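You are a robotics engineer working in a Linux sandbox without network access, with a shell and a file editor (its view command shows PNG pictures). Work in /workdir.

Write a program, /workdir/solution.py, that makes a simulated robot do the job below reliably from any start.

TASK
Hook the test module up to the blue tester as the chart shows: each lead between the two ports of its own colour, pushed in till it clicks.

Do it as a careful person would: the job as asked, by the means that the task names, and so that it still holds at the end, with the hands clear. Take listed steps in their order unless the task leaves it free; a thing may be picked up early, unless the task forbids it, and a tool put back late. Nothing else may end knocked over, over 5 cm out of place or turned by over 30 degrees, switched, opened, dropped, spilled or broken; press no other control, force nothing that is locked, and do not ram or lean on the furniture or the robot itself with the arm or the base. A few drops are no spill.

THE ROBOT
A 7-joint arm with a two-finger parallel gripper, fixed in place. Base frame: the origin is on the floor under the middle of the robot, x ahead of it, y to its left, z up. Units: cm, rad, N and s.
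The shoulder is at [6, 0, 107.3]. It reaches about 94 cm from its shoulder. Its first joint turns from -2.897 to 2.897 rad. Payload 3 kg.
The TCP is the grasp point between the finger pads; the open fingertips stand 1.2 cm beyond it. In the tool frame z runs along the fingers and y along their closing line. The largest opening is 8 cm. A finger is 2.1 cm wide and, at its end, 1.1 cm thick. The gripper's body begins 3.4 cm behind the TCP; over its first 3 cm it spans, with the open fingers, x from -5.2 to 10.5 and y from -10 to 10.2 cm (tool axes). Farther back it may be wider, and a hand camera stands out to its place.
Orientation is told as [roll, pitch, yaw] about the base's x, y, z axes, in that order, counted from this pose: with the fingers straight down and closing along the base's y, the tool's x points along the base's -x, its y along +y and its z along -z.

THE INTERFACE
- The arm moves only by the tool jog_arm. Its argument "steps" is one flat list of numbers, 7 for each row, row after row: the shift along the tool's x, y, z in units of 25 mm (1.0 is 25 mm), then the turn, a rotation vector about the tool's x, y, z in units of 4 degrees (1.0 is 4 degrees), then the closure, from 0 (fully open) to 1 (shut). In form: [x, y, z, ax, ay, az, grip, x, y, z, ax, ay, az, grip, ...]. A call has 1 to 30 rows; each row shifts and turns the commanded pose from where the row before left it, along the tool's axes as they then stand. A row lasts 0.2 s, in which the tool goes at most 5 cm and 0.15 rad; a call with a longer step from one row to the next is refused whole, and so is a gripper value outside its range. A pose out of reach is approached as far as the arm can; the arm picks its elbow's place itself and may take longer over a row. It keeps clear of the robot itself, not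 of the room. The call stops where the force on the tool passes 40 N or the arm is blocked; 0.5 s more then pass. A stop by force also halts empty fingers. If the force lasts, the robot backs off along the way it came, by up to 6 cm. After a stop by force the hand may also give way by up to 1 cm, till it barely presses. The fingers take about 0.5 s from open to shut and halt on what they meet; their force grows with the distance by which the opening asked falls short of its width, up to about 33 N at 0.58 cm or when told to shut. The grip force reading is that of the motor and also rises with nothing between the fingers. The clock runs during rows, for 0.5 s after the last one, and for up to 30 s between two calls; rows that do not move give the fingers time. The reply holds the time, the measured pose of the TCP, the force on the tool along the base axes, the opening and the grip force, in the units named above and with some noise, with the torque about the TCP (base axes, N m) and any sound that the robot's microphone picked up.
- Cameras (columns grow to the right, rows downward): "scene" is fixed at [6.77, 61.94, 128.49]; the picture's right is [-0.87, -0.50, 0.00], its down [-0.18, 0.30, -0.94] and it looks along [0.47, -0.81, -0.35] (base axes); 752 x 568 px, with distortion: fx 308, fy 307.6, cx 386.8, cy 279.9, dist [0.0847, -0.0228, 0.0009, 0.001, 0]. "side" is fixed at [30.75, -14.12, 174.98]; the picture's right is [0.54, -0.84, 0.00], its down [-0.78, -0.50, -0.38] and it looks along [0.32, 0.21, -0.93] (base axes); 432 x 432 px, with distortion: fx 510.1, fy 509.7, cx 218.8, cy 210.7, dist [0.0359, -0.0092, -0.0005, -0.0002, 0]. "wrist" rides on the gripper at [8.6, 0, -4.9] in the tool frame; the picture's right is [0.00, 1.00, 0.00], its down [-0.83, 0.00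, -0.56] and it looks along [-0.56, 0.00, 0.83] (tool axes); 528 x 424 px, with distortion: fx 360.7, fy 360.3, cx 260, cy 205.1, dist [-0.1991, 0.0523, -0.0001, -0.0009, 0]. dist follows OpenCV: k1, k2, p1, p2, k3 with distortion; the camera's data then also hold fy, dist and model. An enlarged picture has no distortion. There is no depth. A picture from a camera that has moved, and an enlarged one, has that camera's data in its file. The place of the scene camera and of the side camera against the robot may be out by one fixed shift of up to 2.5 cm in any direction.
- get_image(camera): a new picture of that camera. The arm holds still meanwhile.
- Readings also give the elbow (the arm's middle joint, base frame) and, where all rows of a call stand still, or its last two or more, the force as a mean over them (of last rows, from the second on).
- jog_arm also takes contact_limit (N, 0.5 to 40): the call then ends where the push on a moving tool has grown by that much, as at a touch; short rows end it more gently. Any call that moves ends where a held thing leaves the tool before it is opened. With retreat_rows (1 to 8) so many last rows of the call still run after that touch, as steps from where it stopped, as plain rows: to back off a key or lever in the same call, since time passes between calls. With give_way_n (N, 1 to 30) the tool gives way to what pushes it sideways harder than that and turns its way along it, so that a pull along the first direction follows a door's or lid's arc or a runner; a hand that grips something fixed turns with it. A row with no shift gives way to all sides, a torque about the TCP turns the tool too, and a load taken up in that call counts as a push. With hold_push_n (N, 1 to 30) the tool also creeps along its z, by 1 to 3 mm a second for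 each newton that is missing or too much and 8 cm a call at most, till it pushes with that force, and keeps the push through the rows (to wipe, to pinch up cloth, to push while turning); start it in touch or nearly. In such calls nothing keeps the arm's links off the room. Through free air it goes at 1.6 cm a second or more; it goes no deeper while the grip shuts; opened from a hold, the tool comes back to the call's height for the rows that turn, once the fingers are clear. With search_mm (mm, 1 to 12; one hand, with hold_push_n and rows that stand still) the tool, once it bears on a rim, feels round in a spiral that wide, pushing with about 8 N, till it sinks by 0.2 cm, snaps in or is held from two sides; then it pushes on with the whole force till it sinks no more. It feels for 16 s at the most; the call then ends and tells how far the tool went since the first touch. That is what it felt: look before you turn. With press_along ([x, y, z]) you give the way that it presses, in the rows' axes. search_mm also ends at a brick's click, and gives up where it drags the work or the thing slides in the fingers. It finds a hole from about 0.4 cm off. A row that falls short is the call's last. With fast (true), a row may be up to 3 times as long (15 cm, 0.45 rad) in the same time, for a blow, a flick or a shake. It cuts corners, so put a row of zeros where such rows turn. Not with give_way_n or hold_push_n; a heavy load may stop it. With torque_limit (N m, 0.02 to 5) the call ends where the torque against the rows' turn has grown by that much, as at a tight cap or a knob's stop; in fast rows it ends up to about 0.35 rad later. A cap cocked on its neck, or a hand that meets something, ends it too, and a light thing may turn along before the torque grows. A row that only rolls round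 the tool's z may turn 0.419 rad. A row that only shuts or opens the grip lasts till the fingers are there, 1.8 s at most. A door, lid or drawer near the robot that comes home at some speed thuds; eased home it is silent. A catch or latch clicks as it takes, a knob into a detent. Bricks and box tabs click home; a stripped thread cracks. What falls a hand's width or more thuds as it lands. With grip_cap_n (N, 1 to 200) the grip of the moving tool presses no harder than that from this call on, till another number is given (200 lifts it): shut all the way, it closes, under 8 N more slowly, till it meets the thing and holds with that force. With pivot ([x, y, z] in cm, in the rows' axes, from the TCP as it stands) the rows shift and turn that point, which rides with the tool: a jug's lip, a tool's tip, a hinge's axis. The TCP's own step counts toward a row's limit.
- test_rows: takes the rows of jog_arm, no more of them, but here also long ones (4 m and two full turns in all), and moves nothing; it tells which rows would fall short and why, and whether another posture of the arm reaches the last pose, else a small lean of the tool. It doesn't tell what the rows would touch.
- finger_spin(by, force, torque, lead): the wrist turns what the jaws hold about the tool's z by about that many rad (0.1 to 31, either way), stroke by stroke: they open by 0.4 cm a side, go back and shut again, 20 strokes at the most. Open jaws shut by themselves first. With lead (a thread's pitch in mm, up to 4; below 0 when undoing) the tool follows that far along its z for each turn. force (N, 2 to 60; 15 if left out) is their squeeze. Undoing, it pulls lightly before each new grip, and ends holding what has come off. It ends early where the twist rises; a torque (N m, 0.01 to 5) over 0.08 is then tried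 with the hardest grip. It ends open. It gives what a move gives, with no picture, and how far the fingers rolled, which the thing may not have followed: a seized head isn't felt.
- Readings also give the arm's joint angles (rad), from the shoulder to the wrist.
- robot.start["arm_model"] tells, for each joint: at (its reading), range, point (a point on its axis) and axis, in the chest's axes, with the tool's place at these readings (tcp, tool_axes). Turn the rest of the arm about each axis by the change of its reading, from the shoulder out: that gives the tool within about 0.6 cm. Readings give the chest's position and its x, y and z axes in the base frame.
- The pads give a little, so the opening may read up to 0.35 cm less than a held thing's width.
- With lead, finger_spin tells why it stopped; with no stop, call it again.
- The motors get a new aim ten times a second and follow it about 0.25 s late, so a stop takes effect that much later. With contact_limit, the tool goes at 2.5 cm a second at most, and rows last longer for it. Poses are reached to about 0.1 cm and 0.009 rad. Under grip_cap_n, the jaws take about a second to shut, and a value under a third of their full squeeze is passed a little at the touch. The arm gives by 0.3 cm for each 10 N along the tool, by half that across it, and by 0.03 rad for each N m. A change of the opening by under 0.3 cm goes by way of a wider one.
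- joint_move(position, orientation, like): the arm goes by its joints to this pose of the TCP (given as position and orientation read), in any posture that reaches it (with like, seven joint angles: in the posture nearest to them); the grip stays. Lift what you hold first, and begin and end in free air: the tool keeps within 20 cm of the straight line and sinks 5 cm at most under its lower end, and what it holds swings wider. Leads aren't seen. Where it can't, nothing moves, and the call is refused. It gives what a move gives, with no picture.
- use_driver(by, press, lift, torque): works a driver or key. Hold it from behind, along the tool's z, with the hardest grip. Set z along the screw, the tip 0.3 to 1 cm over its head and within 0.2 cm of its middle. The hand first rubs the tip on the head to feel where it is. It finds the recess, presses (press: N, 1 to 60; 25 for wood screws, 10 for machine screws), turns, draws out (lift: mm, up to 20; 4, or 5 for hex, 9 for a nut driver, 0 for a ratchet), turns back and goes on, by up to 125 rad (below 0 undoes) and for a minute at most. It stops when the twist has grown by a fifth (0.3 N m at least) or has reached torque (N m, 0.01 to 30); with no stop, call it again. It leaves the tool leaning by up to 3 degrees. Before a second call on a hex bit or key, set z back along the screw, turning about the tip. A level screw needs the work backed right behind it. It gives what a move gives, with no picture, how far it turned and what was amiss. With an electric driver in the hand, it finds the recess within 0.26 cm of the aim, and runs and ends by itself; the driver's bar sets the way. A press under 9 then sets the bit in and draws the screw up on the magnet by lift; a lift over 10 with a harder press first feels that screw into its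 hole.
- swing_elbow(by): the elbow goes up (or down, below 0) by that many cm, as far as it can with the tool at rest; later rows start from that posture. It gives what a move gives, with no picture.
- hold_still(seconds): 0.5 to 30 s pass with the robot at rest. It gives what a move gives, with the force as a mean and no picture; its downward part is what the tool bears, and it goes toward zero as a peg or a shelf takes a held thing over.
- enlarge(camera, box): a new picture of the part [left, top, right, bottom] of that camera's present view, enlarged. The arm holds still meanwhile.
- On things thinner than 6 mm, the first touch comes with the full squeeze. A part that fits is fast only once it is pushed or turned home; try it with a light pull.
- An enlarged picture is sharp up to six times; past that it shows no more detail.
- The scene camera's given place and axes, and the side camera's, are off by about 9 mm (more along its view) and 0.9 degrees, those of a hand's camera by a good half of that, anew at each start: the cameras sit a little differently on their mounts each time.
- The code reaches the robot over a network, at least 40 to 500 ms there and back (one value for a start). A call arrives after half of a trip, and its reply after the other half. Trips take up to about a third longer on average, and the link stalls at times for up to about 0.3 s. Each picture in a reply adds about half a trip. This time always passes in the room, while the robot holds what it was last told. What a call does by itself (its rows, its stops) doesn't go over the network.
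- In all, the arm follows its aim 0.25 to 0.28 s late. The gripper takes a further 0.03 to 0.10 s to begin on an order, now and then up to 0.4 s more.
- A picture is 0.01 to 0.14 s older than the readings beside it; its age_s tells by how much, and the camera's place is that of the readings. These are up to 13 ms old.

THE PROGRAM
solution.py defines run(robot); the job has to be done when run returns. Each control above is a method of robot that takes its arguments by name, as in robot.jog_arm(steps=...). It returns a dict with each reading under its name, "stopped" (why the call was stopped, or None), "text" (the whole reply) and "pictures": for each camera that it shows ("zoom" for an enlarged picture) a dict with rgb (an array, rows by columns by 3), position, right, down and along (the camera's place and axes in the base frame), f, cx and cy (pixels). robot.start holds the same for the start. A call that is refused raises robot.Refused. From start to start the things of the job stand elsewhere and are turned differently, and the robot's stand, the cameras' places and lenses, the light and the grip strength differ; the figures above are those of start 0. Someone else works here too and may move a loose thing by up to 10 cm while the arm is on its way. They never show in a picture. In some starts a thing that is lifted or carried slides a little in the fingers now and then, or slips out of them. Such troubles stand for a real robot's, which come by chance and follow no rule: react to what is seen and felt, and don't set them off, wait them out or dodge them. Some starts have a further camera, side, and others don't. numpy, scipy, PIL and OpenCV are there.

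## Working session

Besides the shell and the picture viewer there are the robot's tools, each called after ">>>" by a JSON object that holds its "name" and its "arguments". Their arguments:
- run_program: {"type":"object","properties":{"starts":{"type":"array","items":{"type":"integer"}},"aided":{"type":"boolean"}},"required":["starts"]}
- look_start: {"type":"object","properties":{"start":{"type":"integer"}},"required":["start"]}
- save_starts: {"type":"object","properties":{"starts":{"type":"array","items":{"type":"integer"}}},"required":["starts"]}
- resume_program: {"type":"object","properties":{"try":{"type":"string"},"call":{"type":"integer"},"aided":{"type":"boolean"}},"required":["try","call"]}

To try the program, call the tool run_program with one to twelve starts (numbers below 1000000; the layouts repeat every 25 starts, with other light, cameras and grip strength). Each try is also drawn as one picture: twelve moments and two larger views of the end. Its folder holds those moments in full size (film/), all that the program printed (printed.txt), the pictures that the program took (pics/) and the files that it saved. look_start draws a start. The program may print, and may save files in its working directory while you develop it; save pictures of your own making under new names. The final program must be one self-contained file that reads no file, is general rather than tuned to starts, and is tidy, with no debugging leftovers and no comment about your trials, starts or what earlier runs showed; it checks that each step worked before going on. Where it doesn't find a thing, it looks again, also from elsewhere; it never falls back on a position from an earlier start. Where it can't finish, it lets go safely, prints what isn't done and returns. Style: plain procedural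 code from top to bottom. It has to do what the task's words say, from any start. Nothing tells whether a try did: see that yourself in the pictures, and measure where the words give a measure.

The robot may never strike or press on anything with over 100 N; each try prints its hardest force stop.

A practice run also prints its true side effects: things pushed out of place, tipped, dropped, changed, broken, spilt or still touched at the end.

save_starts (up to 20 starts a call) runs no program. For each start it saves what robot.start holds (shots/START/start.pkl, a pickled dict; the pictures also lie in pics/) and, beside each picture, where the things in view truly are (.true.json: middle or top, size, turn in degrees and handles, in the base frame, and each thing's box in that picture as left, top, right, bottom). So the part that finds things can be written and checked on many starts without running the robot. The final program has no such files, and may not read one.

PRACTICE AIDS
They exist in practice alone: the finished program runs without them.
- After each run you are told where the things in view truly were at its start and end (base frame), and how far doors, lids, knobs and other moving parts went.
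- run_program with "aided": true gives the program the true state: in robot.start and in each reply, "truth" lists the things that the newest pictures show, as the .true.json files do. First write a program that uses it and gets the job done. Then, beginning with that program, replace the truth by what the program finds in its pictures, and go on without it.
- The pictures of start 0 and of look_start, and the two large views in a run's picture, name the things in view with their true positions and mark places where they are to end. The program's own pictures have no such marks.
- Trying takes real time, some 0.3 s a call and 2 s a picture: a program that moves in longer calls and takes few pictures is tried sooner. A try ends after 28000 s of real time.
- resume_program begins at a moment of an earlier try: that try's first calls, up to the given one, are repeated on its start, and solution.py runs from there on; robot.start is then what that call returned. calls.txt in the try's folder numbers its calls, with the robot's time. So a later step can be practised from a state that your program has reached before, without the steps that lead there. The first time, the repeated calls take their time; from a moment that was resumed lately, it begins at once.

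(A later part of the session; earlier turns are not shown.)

View /tmp/m.png

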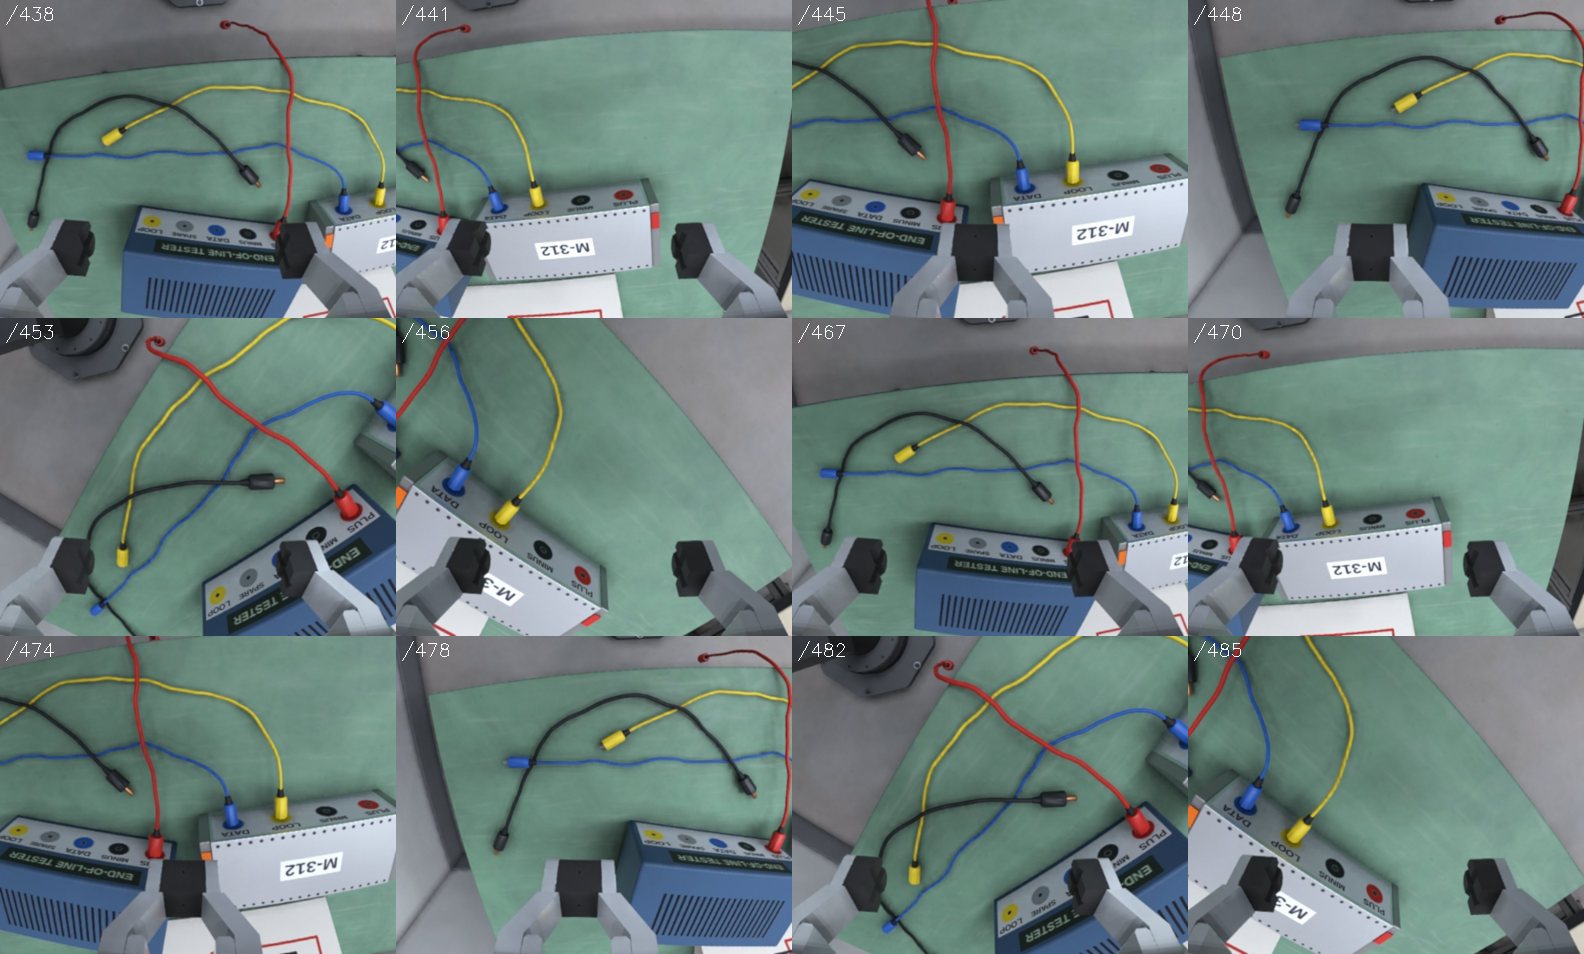

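```bash
cd /workdir; grep -v '^  look' runs/020_start410/log.txt | cut -c1-170 | tail -14; python /tmp/g.py 020-410:5 020-410:7 020-410:9 020-410:10 020-410:13 020-401:5 020-401:8 020-401:12 020-411:3 016-216:6 016-202:5 016-212:9
```

```text
41 shift module red t 2836.3 0 / 1
  grip 0.47 [0.13 0.04 0.01] F[-0.7, -0.2, 0.2] c3.2 lead12 turn 0 tilt 4.0 op 1.8 cov False
  carry h0.0 False stopped in row 5: the force on the tool changed by as much a 0.43 F[2.7, 2.5, -1.2] q[ 1.   0.4  0.   2.2  0.   0.6 -2.9]
  carry h0.0 False stopped in row 3: the force on the tool changed by as much a 0.43 F[0.5, 1.1, -2.1] q[ 1.   0.4  0.   2.2  0.   0.6 -2.9]
   ra m-red 11.1+3.7   sh m-red 13.1+3.2
42 rake module red t 2912.5 0 / 1
  rake down [-0.   -0.01  0.1 ] False 5 [-3.  1.  0.]
  rake end [ 0.13 -0.08  0.1 ] False [2.8, 2.9, 0.3]
   ra m-red 13.1+3.2   sh m-red 13.1+2.9
43 shift module red t 2970.5 0 / 1
  grip 0.43 [0.02 0.08 0.1 ] F[0.4, 0.3, 0.3] c2.9 lead12 turn 0 tilt 4.0 op 2.7 cov False
  carry h0.0 False stopped in row 8: the force on the tool changed by as much a 0.43 F[1.5, 0.9, -2.7] q[ 1.1  0.4 -0.   2.2  0.1  0.6 -2.7]
  carry h0.0 False stopped in row 3: the force on the tool changed by as much a 0.43 F[0.1, -0.3, -0.6] q[ 1.1  0.4 -0.   2.2  0.1  0.6 -2.9]
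Not done (too many attempts). Not plugged in: red in the module.
   sh t-blue -3.0+10.6   ra t-blue -2.5+9.4   sh t-yellow -1.5+1.1   sh t-black -1.5+1.2   ra t-yellow -1.0+0.5   ra t-black -1.0+0.9
020_start410 5 rake ('tester', 'yellow') 7.6s 
   sh t-blue -3.0+3.3   ra t-blue -2.5+3.3   sh t-yellow -1.5+1.5
020_start410 7 shift ('tester', 'yellow') 5.2s body 0 30 27.0 5.0
   sh m-black 1.5+2.7   ra m-black 4.0+6.7
020_start410 9 shift ('module', 'black') 4.1s body 0 15 4.0 4.4
   sh m-black 1.5+4.9   ra m-black 4.0+8.5   pl t-black 6.0+7.3
020_start410 10 shift ('module', 'black') 3.8s body 1 180 27.0 3.8
   pl m-black 0.0+10.0   sh m-black 4.0+6.3   ra m-black 4.5+7.3
020_start410 13 plug_in ('module', 'black') 2.6s body 1 16 30.0 4.5
   sh t-blue -3.0+3.9   ra t-blue -2.5+4.3   sh t-yellow -1.5+6.3   sh t-black -1.5+2.6   ra t-yellow -1.0+3.5   pl m-yellow 0.0+0.9
020_start401 5 plug_in ('module', 'yellow') 4.7s body 1 -8 20.0 3.8
   sh t-blue -0.5+1.8   pl m-black 0.0+0.0
020_start401 8 plug_in ('module', 'black') 1.2s body 1 0 20.0 3.8
   sh t-blue -1.2+1.6   pl t-red 0.0+3.7
020_start401 12 shift ('tester', 'blue') 1.0s body 0 0 27.0 3.5
   pl m-yellow 0.0+2.0   sh m-black 1.5+0.4
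020_start411 3 shift ('module', 'black') 1.9s body 0 15 4.0 4.4
   sh t-blue -3.0+inf   ra t-blue -2.5+5.8   sh t-red -1.5+1.9   sh t-black -1.5+1.5   ra t-black -1.0+1.0
016_start216 6 shift ('tester', 'black') 5.4s body 0 0 4.0 3.8
   sh t-blue -3.0+2.6   ra t-blue -2.5+3.0   sh t-yellow -1.5+2.8
016_start202 5 shift ('tester', 'blue') 3.3s body 0 165 27.0 4.1
   sh t-blue 0.0+1.4   ra t-blue 0.5+2.7
016_start212 9 shift ('tester', 'blue') 1.5s body 0 30 27.0 5.0
```

View /tmp/m.png

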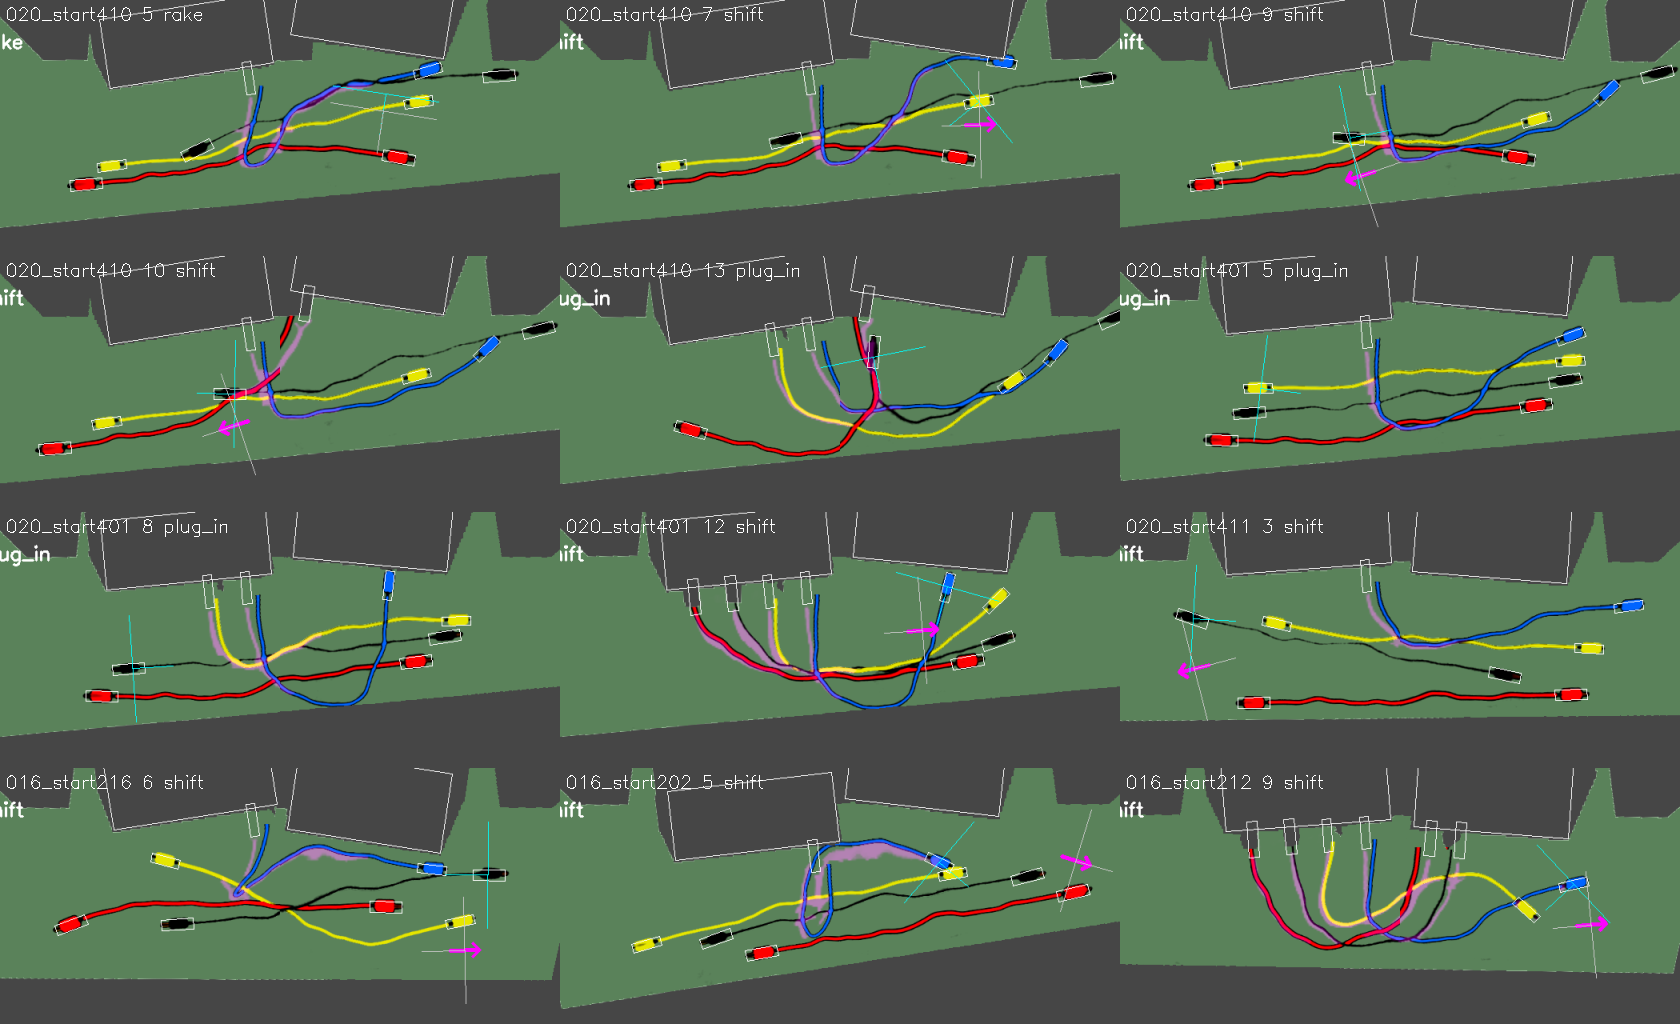

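```bash
cd /workdir; ls; wc -l dev/*.py solution.py; cat dev/build.sh
```

```text
dev
pics
runs
shots
solution.py
start0
    38 dev/base.py
    28 dev/dbg.py
    12 dev/maps.py
    11 dev/mont.py
   447 dev/p1.py
   424 dev/p1_run012.py
   435 dev/p1_run016.py
   438 dev/p1_run019.py
   335 dev/p2.py
   319 dev/p2_run012.py
   323 dev/p2_run016.py
   333 dev/p2_run019.py
   865 dev/p3.py
   549 dev/p3_old.py
   650 dev/p3_run012.py
   772 dev/p3_run016.py
   834 dev/p3_run019.py
    60 dev/p9.py
  1321 dev/solution_run010.py
  1691 dev/solution_run019.py
    14 dev/strip.py
    19 dev/trace.py
    34 dev/util.py
  1735 solution.py
 11687 total
#!/bin/bash
cd /workdir
if [ "$1" = final ]; then cat dev/p1.py dev/p2.py dev/p3.py dev/p9.py | grep -v '# DBG$' > solution.py
else cat dev/p1.py dev/p2.py dev/p3.py dev/p9.py dev/dbg.py > solution.py; fi
cp solution.py /tmp/sol.py; python -m py_compile solution.py && python -m pyflakes solution.py 2>/dev/null; rm -rf __pycache__
```

```bash
cd /workdir; cat dev/p1.py
```

```text
"""Hook the test module up to the tester: each lead between the two ports of its own colour.

Lengths are in cm, forces in N. A heading is an angle about the vertical in degrees; a tilt is
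how far the fingers point ahead of straight down, away from the wrist camera.
"""
import collections
import functools
import itertools
from types import SimpleNamespace

import cv2
import numpy as np
from scipy import ndimage
from scipy.optimize import least_squares
from scipy.spatial.transform import Rotation

UP = np.array([0.0, 0.0, 1.0])
SHOULDER = np.array([6.0, 0.0, 107.3])
FINGERS_DOWN = np.diag([-1.0, 1.0, -1.0])
COLOURS = ("red", "black", "yellow", "blue")
BENCH_GREEN = np.array([112.0, 138.0, 114.0])

# The two boxes, measured from the middle of their row of ports; ports by their offset to the left.
BOX_KINDS = {
    "module": dict(width=31.0, depth=13.0, height=8.8,
                   ports=dict(red=10.5, black=3.5, yellow=-3.5, blue=-10.5)),
    "tester": dict(width=29.0, depth=15.0, height=13.0,
                   ports=dict(red=11.2, black=5.6, blue=0.0, yellow=-11.2)),
}
PORT_HEIGHT = 4.8
DISC_RADIUS = 1.5

# A plug is an eight-sided body with a pin in front and a black boot behind.
BODY_LENGTH = 3.4
BOOT_LENGTH = 1.1
BODY_RADIUS = dict(red=1.0, black=1.0, yellow=0.85, blue=0.85)
PIN_LENGTH = dict(red=1.5, black=1.5, yellow=0.9, blue=0.9)
LEAD_RADIUS = dict(red=0.28, black=0.28, yellow=0.19, blue=0.19)
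LEAD_LENGTH = 54.0

# The gripper's body, the camera and the wrist, outlined by edges along the tool's y: (x, z, half length).
HAND_EDGES = ((-3.1, -3.4, 10.1), (0.0, -3.4, 10.1), (3.1, -3.4, 10.1), (0.0, -6.2, 11.0), (0.0, -9.0, 11.0),
              (-3.7, -3.7, 6.5), (-3.7, -5.3, 9.7), (-4.7, -5.0, 6.5), (-5.2, -5.0, 2.0), (-5.5, -6.4, 6.5),
              (-5.6, -9.0, 7.0), (-3.3, -9.0, 10.1), (3.7, -4.5, 5.0), (3.6, -5.9, 9.5), (3.8, -9.0, 9.5),
              (7.8, -4.0, 1.5), (9.6, -5.0, 1.5), (10.6, -6.4, 1.5), (10.9, -9.0, 1.5),
              (5.2, -10.5, 10.0), (5.2, -13.0, 10.0), (5.2, -15.5, 10.0), (-5.2, -12.0, 10.0), (0.0, -13.0, 11.0))

# Inner ports come first, so that no plug has to be carried round a lead that already hangs from a port.
PORT_ORDER = (("module", "blue"), ("module", "yellow"), ("module", "black"), ("module", "red"),
              ("tester", "red"), ("tester", "black"), ("tester", "blue"), ("tester", "yellow"))

# The fingertips stay this far above the bench, so that a lead beside a plug is not pinched with it.
TIP_GAP = 0.45
# A lead that runs along a box can be gripped once it lies this far from it.
GRIP_GAP = 7.8
# The hand is turned at this small tilt, where the wrist is well bent and its joints cannot flip over.
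UPRIGHT = 8.0
HOVER_HEIGHT = 14.0
MAP_CELL = 0.15
MOST_MOVES = 44


class GiveUp(Exception):
    """The job cannot be carried on."""


# ---------------------------------------------------------------- geometry

def ahead(heading):
    return np.array([np.cos(np.radians(heading)), np.sin(np.radians(heading)), 0.0])


def leftward(heading):
    return ahead(heading + 90.0)


def heading_of(vector):
    return float(np.degrees(np.arctan2(vector[1], vector[0])))


def wrap(angle):
    return (angle + 180.0) % 360.0 - 180.0


def frame(heading, rise=0.0):
    """Axes (ahead, left, up) of something with this heading whose nose is raised by `rise`."""
    (cos, level), (sin, steep) = np.cos(np.radians([heading, rise])), np.sin(np.radians([heading, rise]))
    return np.array([[cos * level, -sin, -cos * steep], [sin * level, cos, -sin * steep], [steep, 0.0, level]])


def hand_axes(heading, tilt, lean=0.0):
    """Tool axes; `lean` raises the hand's left end."""
    cos, sin = np.cos(np.radians(lean)), np.sin(np.radians(lean))
    return frame(heading) @ np.array([[1, 0, 0], [0, cos, -sin], [0, sin, cos]]) @ frame(0.0, tilt) @ FINGERS_DOWN


# ---------------------------------------------------------------- the arm

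def take_reading(job, reply):
    job.reply = reply
    job.tcp = np.array(reply["position"], float)
    job.axes = Rotation.from_euler("xyz", reply["orientation"]).as_matrix() @ FINGERS_DOWN
    job.joints = np.array(reply["joint angles"], float)
    job.snaps += sum(line.count("snap") + line.count("click")
                     for line in reply["text"].splitlines() if line.startswith("heard"))


def send_rows(job, rows, **options):
    """Run rows of jog_arm; returns False if they were stopped."""
    for first in range(0, len(rows), 30):
        steps = [float(value) for row in rows[first:first + 30] for value in row]
        take_reading(job, job.robot.jog_arm(steps=steps, **options))
        if job.reply["stopped"]:
            if not options or 'its limit' in job.reply['stopped']: print('  STOP', options, job.reply['stopped'][:150], job.tcp, job.joints)  # DBG
            job.aim = (job.tcp, job.axes)
            return False
    return True


def follow(job, poses, step=4.0, **options):
    """Move in straight lines through (position, axes) poses; returns whether the last was reached."""
    rows = []
    for position, axes in poses:
        shift = position - job.aim[0]
        turn = Rotation.from_matrix(job.aim[1].T @ axes).as_rotvec()
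        count = int(max(np.linalg.norm(shift) / step, np.linalg.norm(turn) / 0.12)) + 1
        for row in range(count):
            now = job.aim[1] @ Rotation.from_rotvec(turn * row / count).as_matrix()
            rows.append([*(now.T @ shift / count / 2.5), *(np.degrees(turn) / count / 4.0), job.grip])
        job.aim = (np.array(position, float), axes)
    if not send_rows(job, rows, **options):
        return False
    turn_left = Rotation.from_matrix(job.axes.T @ job.aim[1]).magnitude()
    if np.linalg.norm(job.aim[0] - job.tcp) > 1.2 or turn_left > 0.06:
        print('  SHORT', (job.aim[0]-job.tcp).round(1), round(turn_left,2), job.joints)  # DBG
        job.aim = (job.tcp, job.axes)
        return False
    return True


def go(job, position, axes, step=4.0, **options):
    return follow(job, [(position, axes)], step, **options)


def trim(job, position, axes, tolerance=0.06):
    """Take out the small error that is left between the measured pose and the wanted one."""
    for _ in range(3):
        turn_left = Rotation.from_matrix(job.axes.T @ axes).magnitude()
        if np.linalg.norm(position - job.tcp) < tolerance and turn_left < 0.012:
            return
        share = 0.75
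        turn = Rotation.from_matrix(job.axes.T @ axes).as_rotvec()
        job.aim = (position - share * (position - job.tcp),
                   axes @ Rotation.from_rotvec(-share * turn).as_matrix())
        go(job, position, axes)


def set_opening(job, width):
    job.grip = float(np.clip(1.0 - width / 8.0, 0.0, 1.0))
    send_rows(job, [[0, 0, 0, 0, 0, 0, job.grip]])


def arm_pose(job, joints):
    """TCP, tool axes and Jacobian that the arm's model gives for these joint angles."""
    model = job.robot.start["arm_model"]
    turn, shift, axes, points = np.eye(3), np.zeros(3), [], []
    for angle, rest, point, axis in zip(joints, model["at"], model["point"], model["axis"]):
        axes.append(turn @ axis)
        points.append(turn @ point + shift)
        joint = cv2.Rodrigues(np.array(axis) * (angle - rest))[0]
        shift = shift + turn @ (point - joint @ point)
        turn = turn @ joint
    tcp = turn @ model["tcp"] + shift
    jacobian = np.vstack([np.cross(axes, tcp - np.array(points)).T, 30.0 * np.array(axes).T])
    return tcp + job.robot.start["chest position"], turn @ np.array(model["tool_axes"]).T, jacobian


def bearing_of(position):
    """The heading of a place as seen from the shoulder."""
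    return heading_of(position - SHOULDER)


def wrist_angle(position, axes):
    """Roughly where the last joint stands in this pose, in degrees."""
    return wrap(bearing_of(position) - heading_of(axes[:, 1]) + 135.0) - 45.0


def posture_for(job, position, axes):
    """Joint angles with the elbow up that reach the pose with some room to spare, or None."""
    low, high = (np.array(job.robot.start["arm_model"]["range"]) + [0.1, -0.1]).T
    high[1], low[2], high[2], low[3] = 1.35, -1.3, 1.3, 0.62
    joints = np.array([np.radians(bearing_of(position)), 0.6, 0.0, 1.9, 0.0, 0.6, np.radians(wrist_angle(position, axes))])
    for _ in range(25):
        joints = np.clip(joints, low, high)
        tcp, tool, jacobian = arm_pose(job, joints)
        error = np.r_[position - tcp, 30.0 * cv2.Rodrigues(axes @ tool.T)[0].ravel()]
        if np.linalg.norm(error) < 0.1:
            return joints
        freedom = np.array([1.0, 1.0, 0.3, 1.0, 1.0, 1.0, 1.0])
        for _ in range(2):
            free = jacobian * freedom
            change = freedom * (free.T @ np.linalg.solve(free @ free.T + 0.5 * np.eye(6), error))
            freedom[((joints <= low) & (change < 0)) | ((joints >= high) & (change > 0))] = 0.0
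        joints = joints + change * min(1.0, 0.4 / (np.abs(change).max() + 1e-9))
    return None


def travel(job, position, axes):
    """Go to a pose high over the bench and leave the arm in its plain elbow-up posture."""
    joints = posture_for(job, position, axes)
    if joints is None:
        return False
    orientation = Rotation.from_matrix(axes @ FINGERS_DOWN).as_euler("xyz")
    try:
        take_reading(job, job.robot.joint_move(position=position.tolist(), orientation=orientation.tolist(),
                                               like=joints.tolist()))
    except job.robot.Refused:
        return go(job, position, axes)
    job.aim = (job.tcp, job.axes)
    if job.reply['stopped']: print('  TRAVEL STOP', job.reply['stopped'][:150], job.tcp, position.round(1))  # DBG
    return not job.reply["stopped"]


# ---------------------------------------------------------------- the wrist camera

def photograph(job):
    """A wrist picture, white-balanced on the green bench, with a map for each lead colour."""
    take_reading(job, job.robot.hold_still(seconds=0.6))
    view = develop(job.robot.get_image(camera="wrist")["pictures"]["wrist"])
    view.tcp, view.tool, view.opening = job.tcp, job.axes, job.reply["opening"]
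    return view


def develop(picture):
    rgb = cv2.GaussianBlur(picture["rgb"].astype(np.float32), (0, 0), 0.6)
    r, g, b = rgb.transpose(2, 0, 1)
    green = (g > 1.07 * r) & (g > 1.05 * b) & (b > 0.55 * g) & (r > 0.55 * g) & (g > 40)
    if green.mean() > 0.08:
        rgb = rgb * (BENCH_GREEN / np.median(rgb[green], axis=0)).astype(np.float32)
    r, g, b = rgb.transpose(2, 0, 1)
    total = r + g + b + 6.0
    greenness = (g - (r + b) / 2) / total
    chroma = (rgb.max(2) - rgb.min(2)) / total
    maps = dict(red=ramp((r - g) / total, 0.12, 0.32),
                yellow=ramp((np.minimum(r, g) - b) / total, 0.10, 0.22) * ramp((r - g) / total, 0.24, 0.16),
                blue=ramp((b - np.maximum(r, g)) / total, 0.03, 0.15),
                black=(ramp(greenness * total, 14, 7) * ramp(greenness, 0.068, 0.05)
                       * ramp(total, 470, 400) * ramp(chroma, 0.19, 0.13)))
    bench = ramp(greenness, 0.025, 0.05) * ramp(chroma, 0.2, 0.15) * (g > r) * (g > b)
    lens = np.array([[picture["f"], 0, picture["cx"]], [0, picture["fy"], picture["cy"]], [0, 0, 1.0]])
    return SimpleNamespace(rgb=rgb, maps=maps, bench=bench, lens=lens, dist=np.array(picture["dist"], float),
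                           place=np.array(picture["position"], float),
                           axes=np.stack([picture["right"], picture["down"], picture["along"]], axis=1))


def ramp(values, zero_at, one_at):
    return np.clip((values - zero_at) / (one_at - zero_at), 0.0, 1.0)


def camera_pose(view, mount):
    """Place and axes of the camera, corrected by how it really sits on its mount."""
    return view.place + view.axes @ mount[:3], view.axes @ cv2.Rodrigues(mount[3:6])[0]


def project(view, mount, points):
    place, axes = camera_pose(view, mount)
    local = (points - place) @ axes
    flat = local[..., :2] / np.maximum(local[..., 2:], 0.5)
    x, y = flat[..., 0], flat[..., 1]
    k1, k2, p1, p2, k3 = view.dist
    r2 = np.minimum(x * x + y * y, 2.0)
    radial = 1 + r2 * (k1 + r2 * (k2 + r2 * k3))
    column = x * radial + 2 * p1 * x * y + p2 * (r2 + 2 * x * x)
    row = y * radial + 2 * p2 * x * y + p1 * (r2 + 2 * y * y)
    return np.stack([column, row], axis=-1) * np.diag(view.lens)[:2] + view.lens[:2, 2]


def sight_lines(view, mount, pixels):
    place, axes = camera_pose(view, mount)
    flat = cv2.undistortPoints(np.array(pixels, float).reshape(-1, 1, 2), view.lens, view.dist)[:, 0]
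    return place, np.c_[flat, np.ones(len(flat))] @ axes.T


def look_at(job, target, heading, tilt, distance, mover=go):
    """Put the target in the middle of the picture from this distance and photograph it."""
    axes = hand_axes(heading, tilt)
    position = target - axes @ (job.camera_place + distance * job.camera_along)
    if posture_for(job, position, axes) is None or not mover(job, position, axes):
        return None
    return photograph(job)


# ---------------------------------------------------------------- finding the boxes

def find_discs(view):
    """The coloured rings round the ports, as (colour, middle pixel, long axis in pixels)."""
    discs = []
    rows, columns = view.bench.shape
    for colour in ("red", "yellow", "blue"):
        mask = view.maps[colour] > 0.5
        for outline in cv2.findContours(mask.astype(np.uint8), cv2.RETR_LIST, cv2.CHAIN_APPROX_NONE)[0]:
            moments = cv2.moments(outline)
            left, top, width, height = cv2.boundingRect(outline)
            is_hole = cv2.contourArea(outline, oriented=True) > 0
            if is_hole or moments["m00"] < 45 or min(left, top, columns - left - width, rows - top - height) < 2:
                continue
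            short, long = sorted(cv2.fitEllipse(outline)[1])
            misfit = abs(moments["m00"] / (np.pi / 4 * short * long) - 1)
            solidity = moments["m00"] / cv2.contourArea(cv2.convexHull(outline))
            if short < 0.35 * long or misfit > 0.04 or solidity < 1 - 1.1 / np.sqrt(moments["m00"]):
                continue
            middle = np.array([moments["m10"], moments["m01"]]) / moments["m00"]
            brightness = view.rgb[top:top + height, left:left + width].max(2)
            inner = view.rgb[round(middle[1]), round(middle[0])].max()
            if inner < 0.85 * np.median(brightness[mask[top:top + height, left:left + width]]):
                discs.append((colour, middle, long + 1.0))
    return discs


def port_place(box, colour):
    return box.middle + BOX_KINDS[box.kind]["ports"][colour] * leftward(box.heading)


def find_box(view, mount, kind):
    """A box from one picture: three rings on a level line with the spacing of its ports."""
    discs = find_discs(view)
    colours = ("red", "yellow", "blue")
    offsets = np.array([BOX_KINDS[kind]["ports"][colour] for colour in colours])
    best, best_misfit = None, 0.45
    for trio in itertools.product(*[[disc for disc in discs if disc[0] == colour] for colour in colours]):
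        place, lines = sight_lines(view, mount, [disc[1] for disc in trio])
        if lines[:, 2].max() > -0.1:
            continue
        unit_drop = lines / -lines[:, 2:]
        slope, middle = np.polyfit(offsets, unit_drop, 1)
        drop = 1 / np.linalg.norm(slope)
        misfit = drop * np.abs(unit_drop - middle - np.outer(offsets, slope)).max()
        radii = np.array([disc[2] for disc in trio]) * drop / -lines[:, 2] / view.lens[0, 0] / 2
        heading = heading_of(slope) - 90.0
        if misfit < best_misfit and abs(radii.mean() / DISC_RADIUS - 1) < 0.15 and middle @ ahead(heading) > 0:
            best = SimpleNamespace(kind=kind, middle=place + drop * middle, heading=heading)
            best_misfit = misfit
    return best


def disc_middle(view, mount, box, colour):
    """Where the middle of the area of a port's ring should lie in the picture."""
    turn = np.linspace(0, 2 * np.pi, 12, endpoint=False)[:, None]
    rim = port_place(box, colour) + DISC_RADIUS * (np.cos(turn) * leftward(box.heading) + np.sin(turn) * UP)
    pixels = project(view, mount, rim)
    following = np.roll(pixels, 1, axis=0)
    areas = pixels[:, 0] * following[:, 1] - pixels[:, 1] * following[:, 0]
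    return areas @ (pixels + following) / (3 * areas.sum())


def match_discs(job, view, reach):
    """Pair the rings in a picture with the ports that lie within `reach` of them."""
    matches = []
    for colour, middle, size in find_discs(view):
        for box in job.boxes.values():
            if np.linalg.norm(disc_middle(view, job.mount, box, colour) - middle) < size * reach / (2 * DISC_RADIUS):
                matches.append(SimpleNamespace(view=view, kind=box.kind, colour=colour, middle=middle))
    return matches


def adjust(job):
    """Fit the camera's mount and the boxes to the rings seen; returns the error left, in pixels."""
    kinds = list(job.boxes)

    def unpack(values):
        return {kind: SimpleNamespace(kind=kind, middle=part[:3], heading=part[3])
                for kind, part in zip(kinds, values[6:].reshape(-1, 4))}

    def errors(values):
        boxes = unpack(values)
        pixels = [disc_middle(match.view, values[:6], boxes[match.kind], match.colour) - match.middle
                  for match in job.matches]
        return np.r_[np.ravel(pixels), 0.3 * values[:3], 15.0 * values[3:6], 0.01 * (values[6:] - first[6:])]

    first = np.concatenate([job.mount] + [np.r_[box.middle, box.heading] for box in job.boxes.values()])
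    fit = least_squares(errors, first, loss="soft_l1", f_scale=0.4, x_scale="jac")
    job.mount, job.boxes = fit.x[:6], unpack(fit.x)
    return float(np.median(np.linalg.norm(fit.fun[:2 * len(job.matches)].reshape(-1, 2), axis=1)))


def spot_box(job, view, kind, tolerance=0.0):
    """Take a box's place from this picture unless it is known to within `tolerance`; returns whether it was taken."""
    found, known = find_box(view, job.mount, kind), job.boxes.get(kind)
    if found is None or known and all(np.linalg.norm(port_place(found, colour) - port_place(known, colour)) < tolerance
                                      for colour in COLOURS):
        return False
    if tolerance: print('  MOVED', kind, found, known)  # DBG
    job.boxes[kind] = found
    job.matches = [match for match in job.matches if match.kind != kind]
    return True


def search_boxes(job):
    """Look round from above until both boxes have been seen."""
    bearing = bearing_of(job.tcp)
    shoulder = np.r_[SHOULDER[:2], job.tcp[2]]
    for radius, rise, tilt in ((38.0, 0.0, 8.0), (46.0, -3.0, 16.0), (32.0, 8.0, 4.0)):
        for swing in (0, 25, -25, 50, -50, 80, -80):
            heading = bearing + swing
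            if job.boxes and swing:
                known = next(iter(job.boxes.values()))
                other = known.middle + leftward(known.heading) * (30.0 if known.kind == "tester" else -30.0)
                heading = bearing_of(other) + 0.2 * swing
            if not travel(job, shoulder + radius * ahead(heading) + rise * UP, hand_axes(heading, tilt)):
                continue
            view = photograph(job)
            for kind in BOX_KINDS.keys() - job.boxes.keys():
                spot_box(job, view, kind)
            if len(job.boxes) == 2:
                return
    raise GiveUp("the module and the tester were not both found")


def set_station(job):
    """The bench's height, and the place and heading of the two boxes taken together."""
    job.centre = np.mean([box.middle for box in job.boxes.values()], axis=0) - PORT_HEIGHT * UP
    job.heading = heading_of(sum(ahead(box.heading) for box in job.boxes.values()))
    job.bench = job.centre[2]


def measure_boxes(job, kinds):
    """Photograph the rows of ports from several sides to fix these boxes and the camera's mount."""
    def rings_seen(kind):
        return sum(match.kind == kind for match in job.matches)

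    near = ((0, 5, 36.0), (35, 18, 27.0), (-35, 18, 27.0), (0, 28, 22.0))
    for stations in (near, ((0, 0, 42.0), (20, 0, 32.0), (-20, 25, 25.0)), near):
        for kind in kinds:
            for swing, tilt, distance in stations:
                box = job.boxes[kind]
                view = look_at(job, box.middle + 2.0 * UP, box.heading + swing, tilt, distance,
                               travel if tilt < 10 else go)
                if view:
                    spot_box(job, view, kind, 2.5 if rings_seen(kind) else 0.0)
                    job.matches += match_discs(job, view, 3.0)
                    if job.matches:
                        adjust(job)
            go(job, job.tcp + 10.0 * UP, job.axes)
        print('DBG calib', [rings_seen(k) for k in BOX_KINDS], round(adjust(job), 3), [(b.middle.round(2), round(b.heading, 2)) for b in job.boxes.values()])  # DBG
        if min(map(rings_seen, kinds)) >= 7 and adjust(job) < 0.6:
            return
    raise GiveUp("the ports could not be measured")
```

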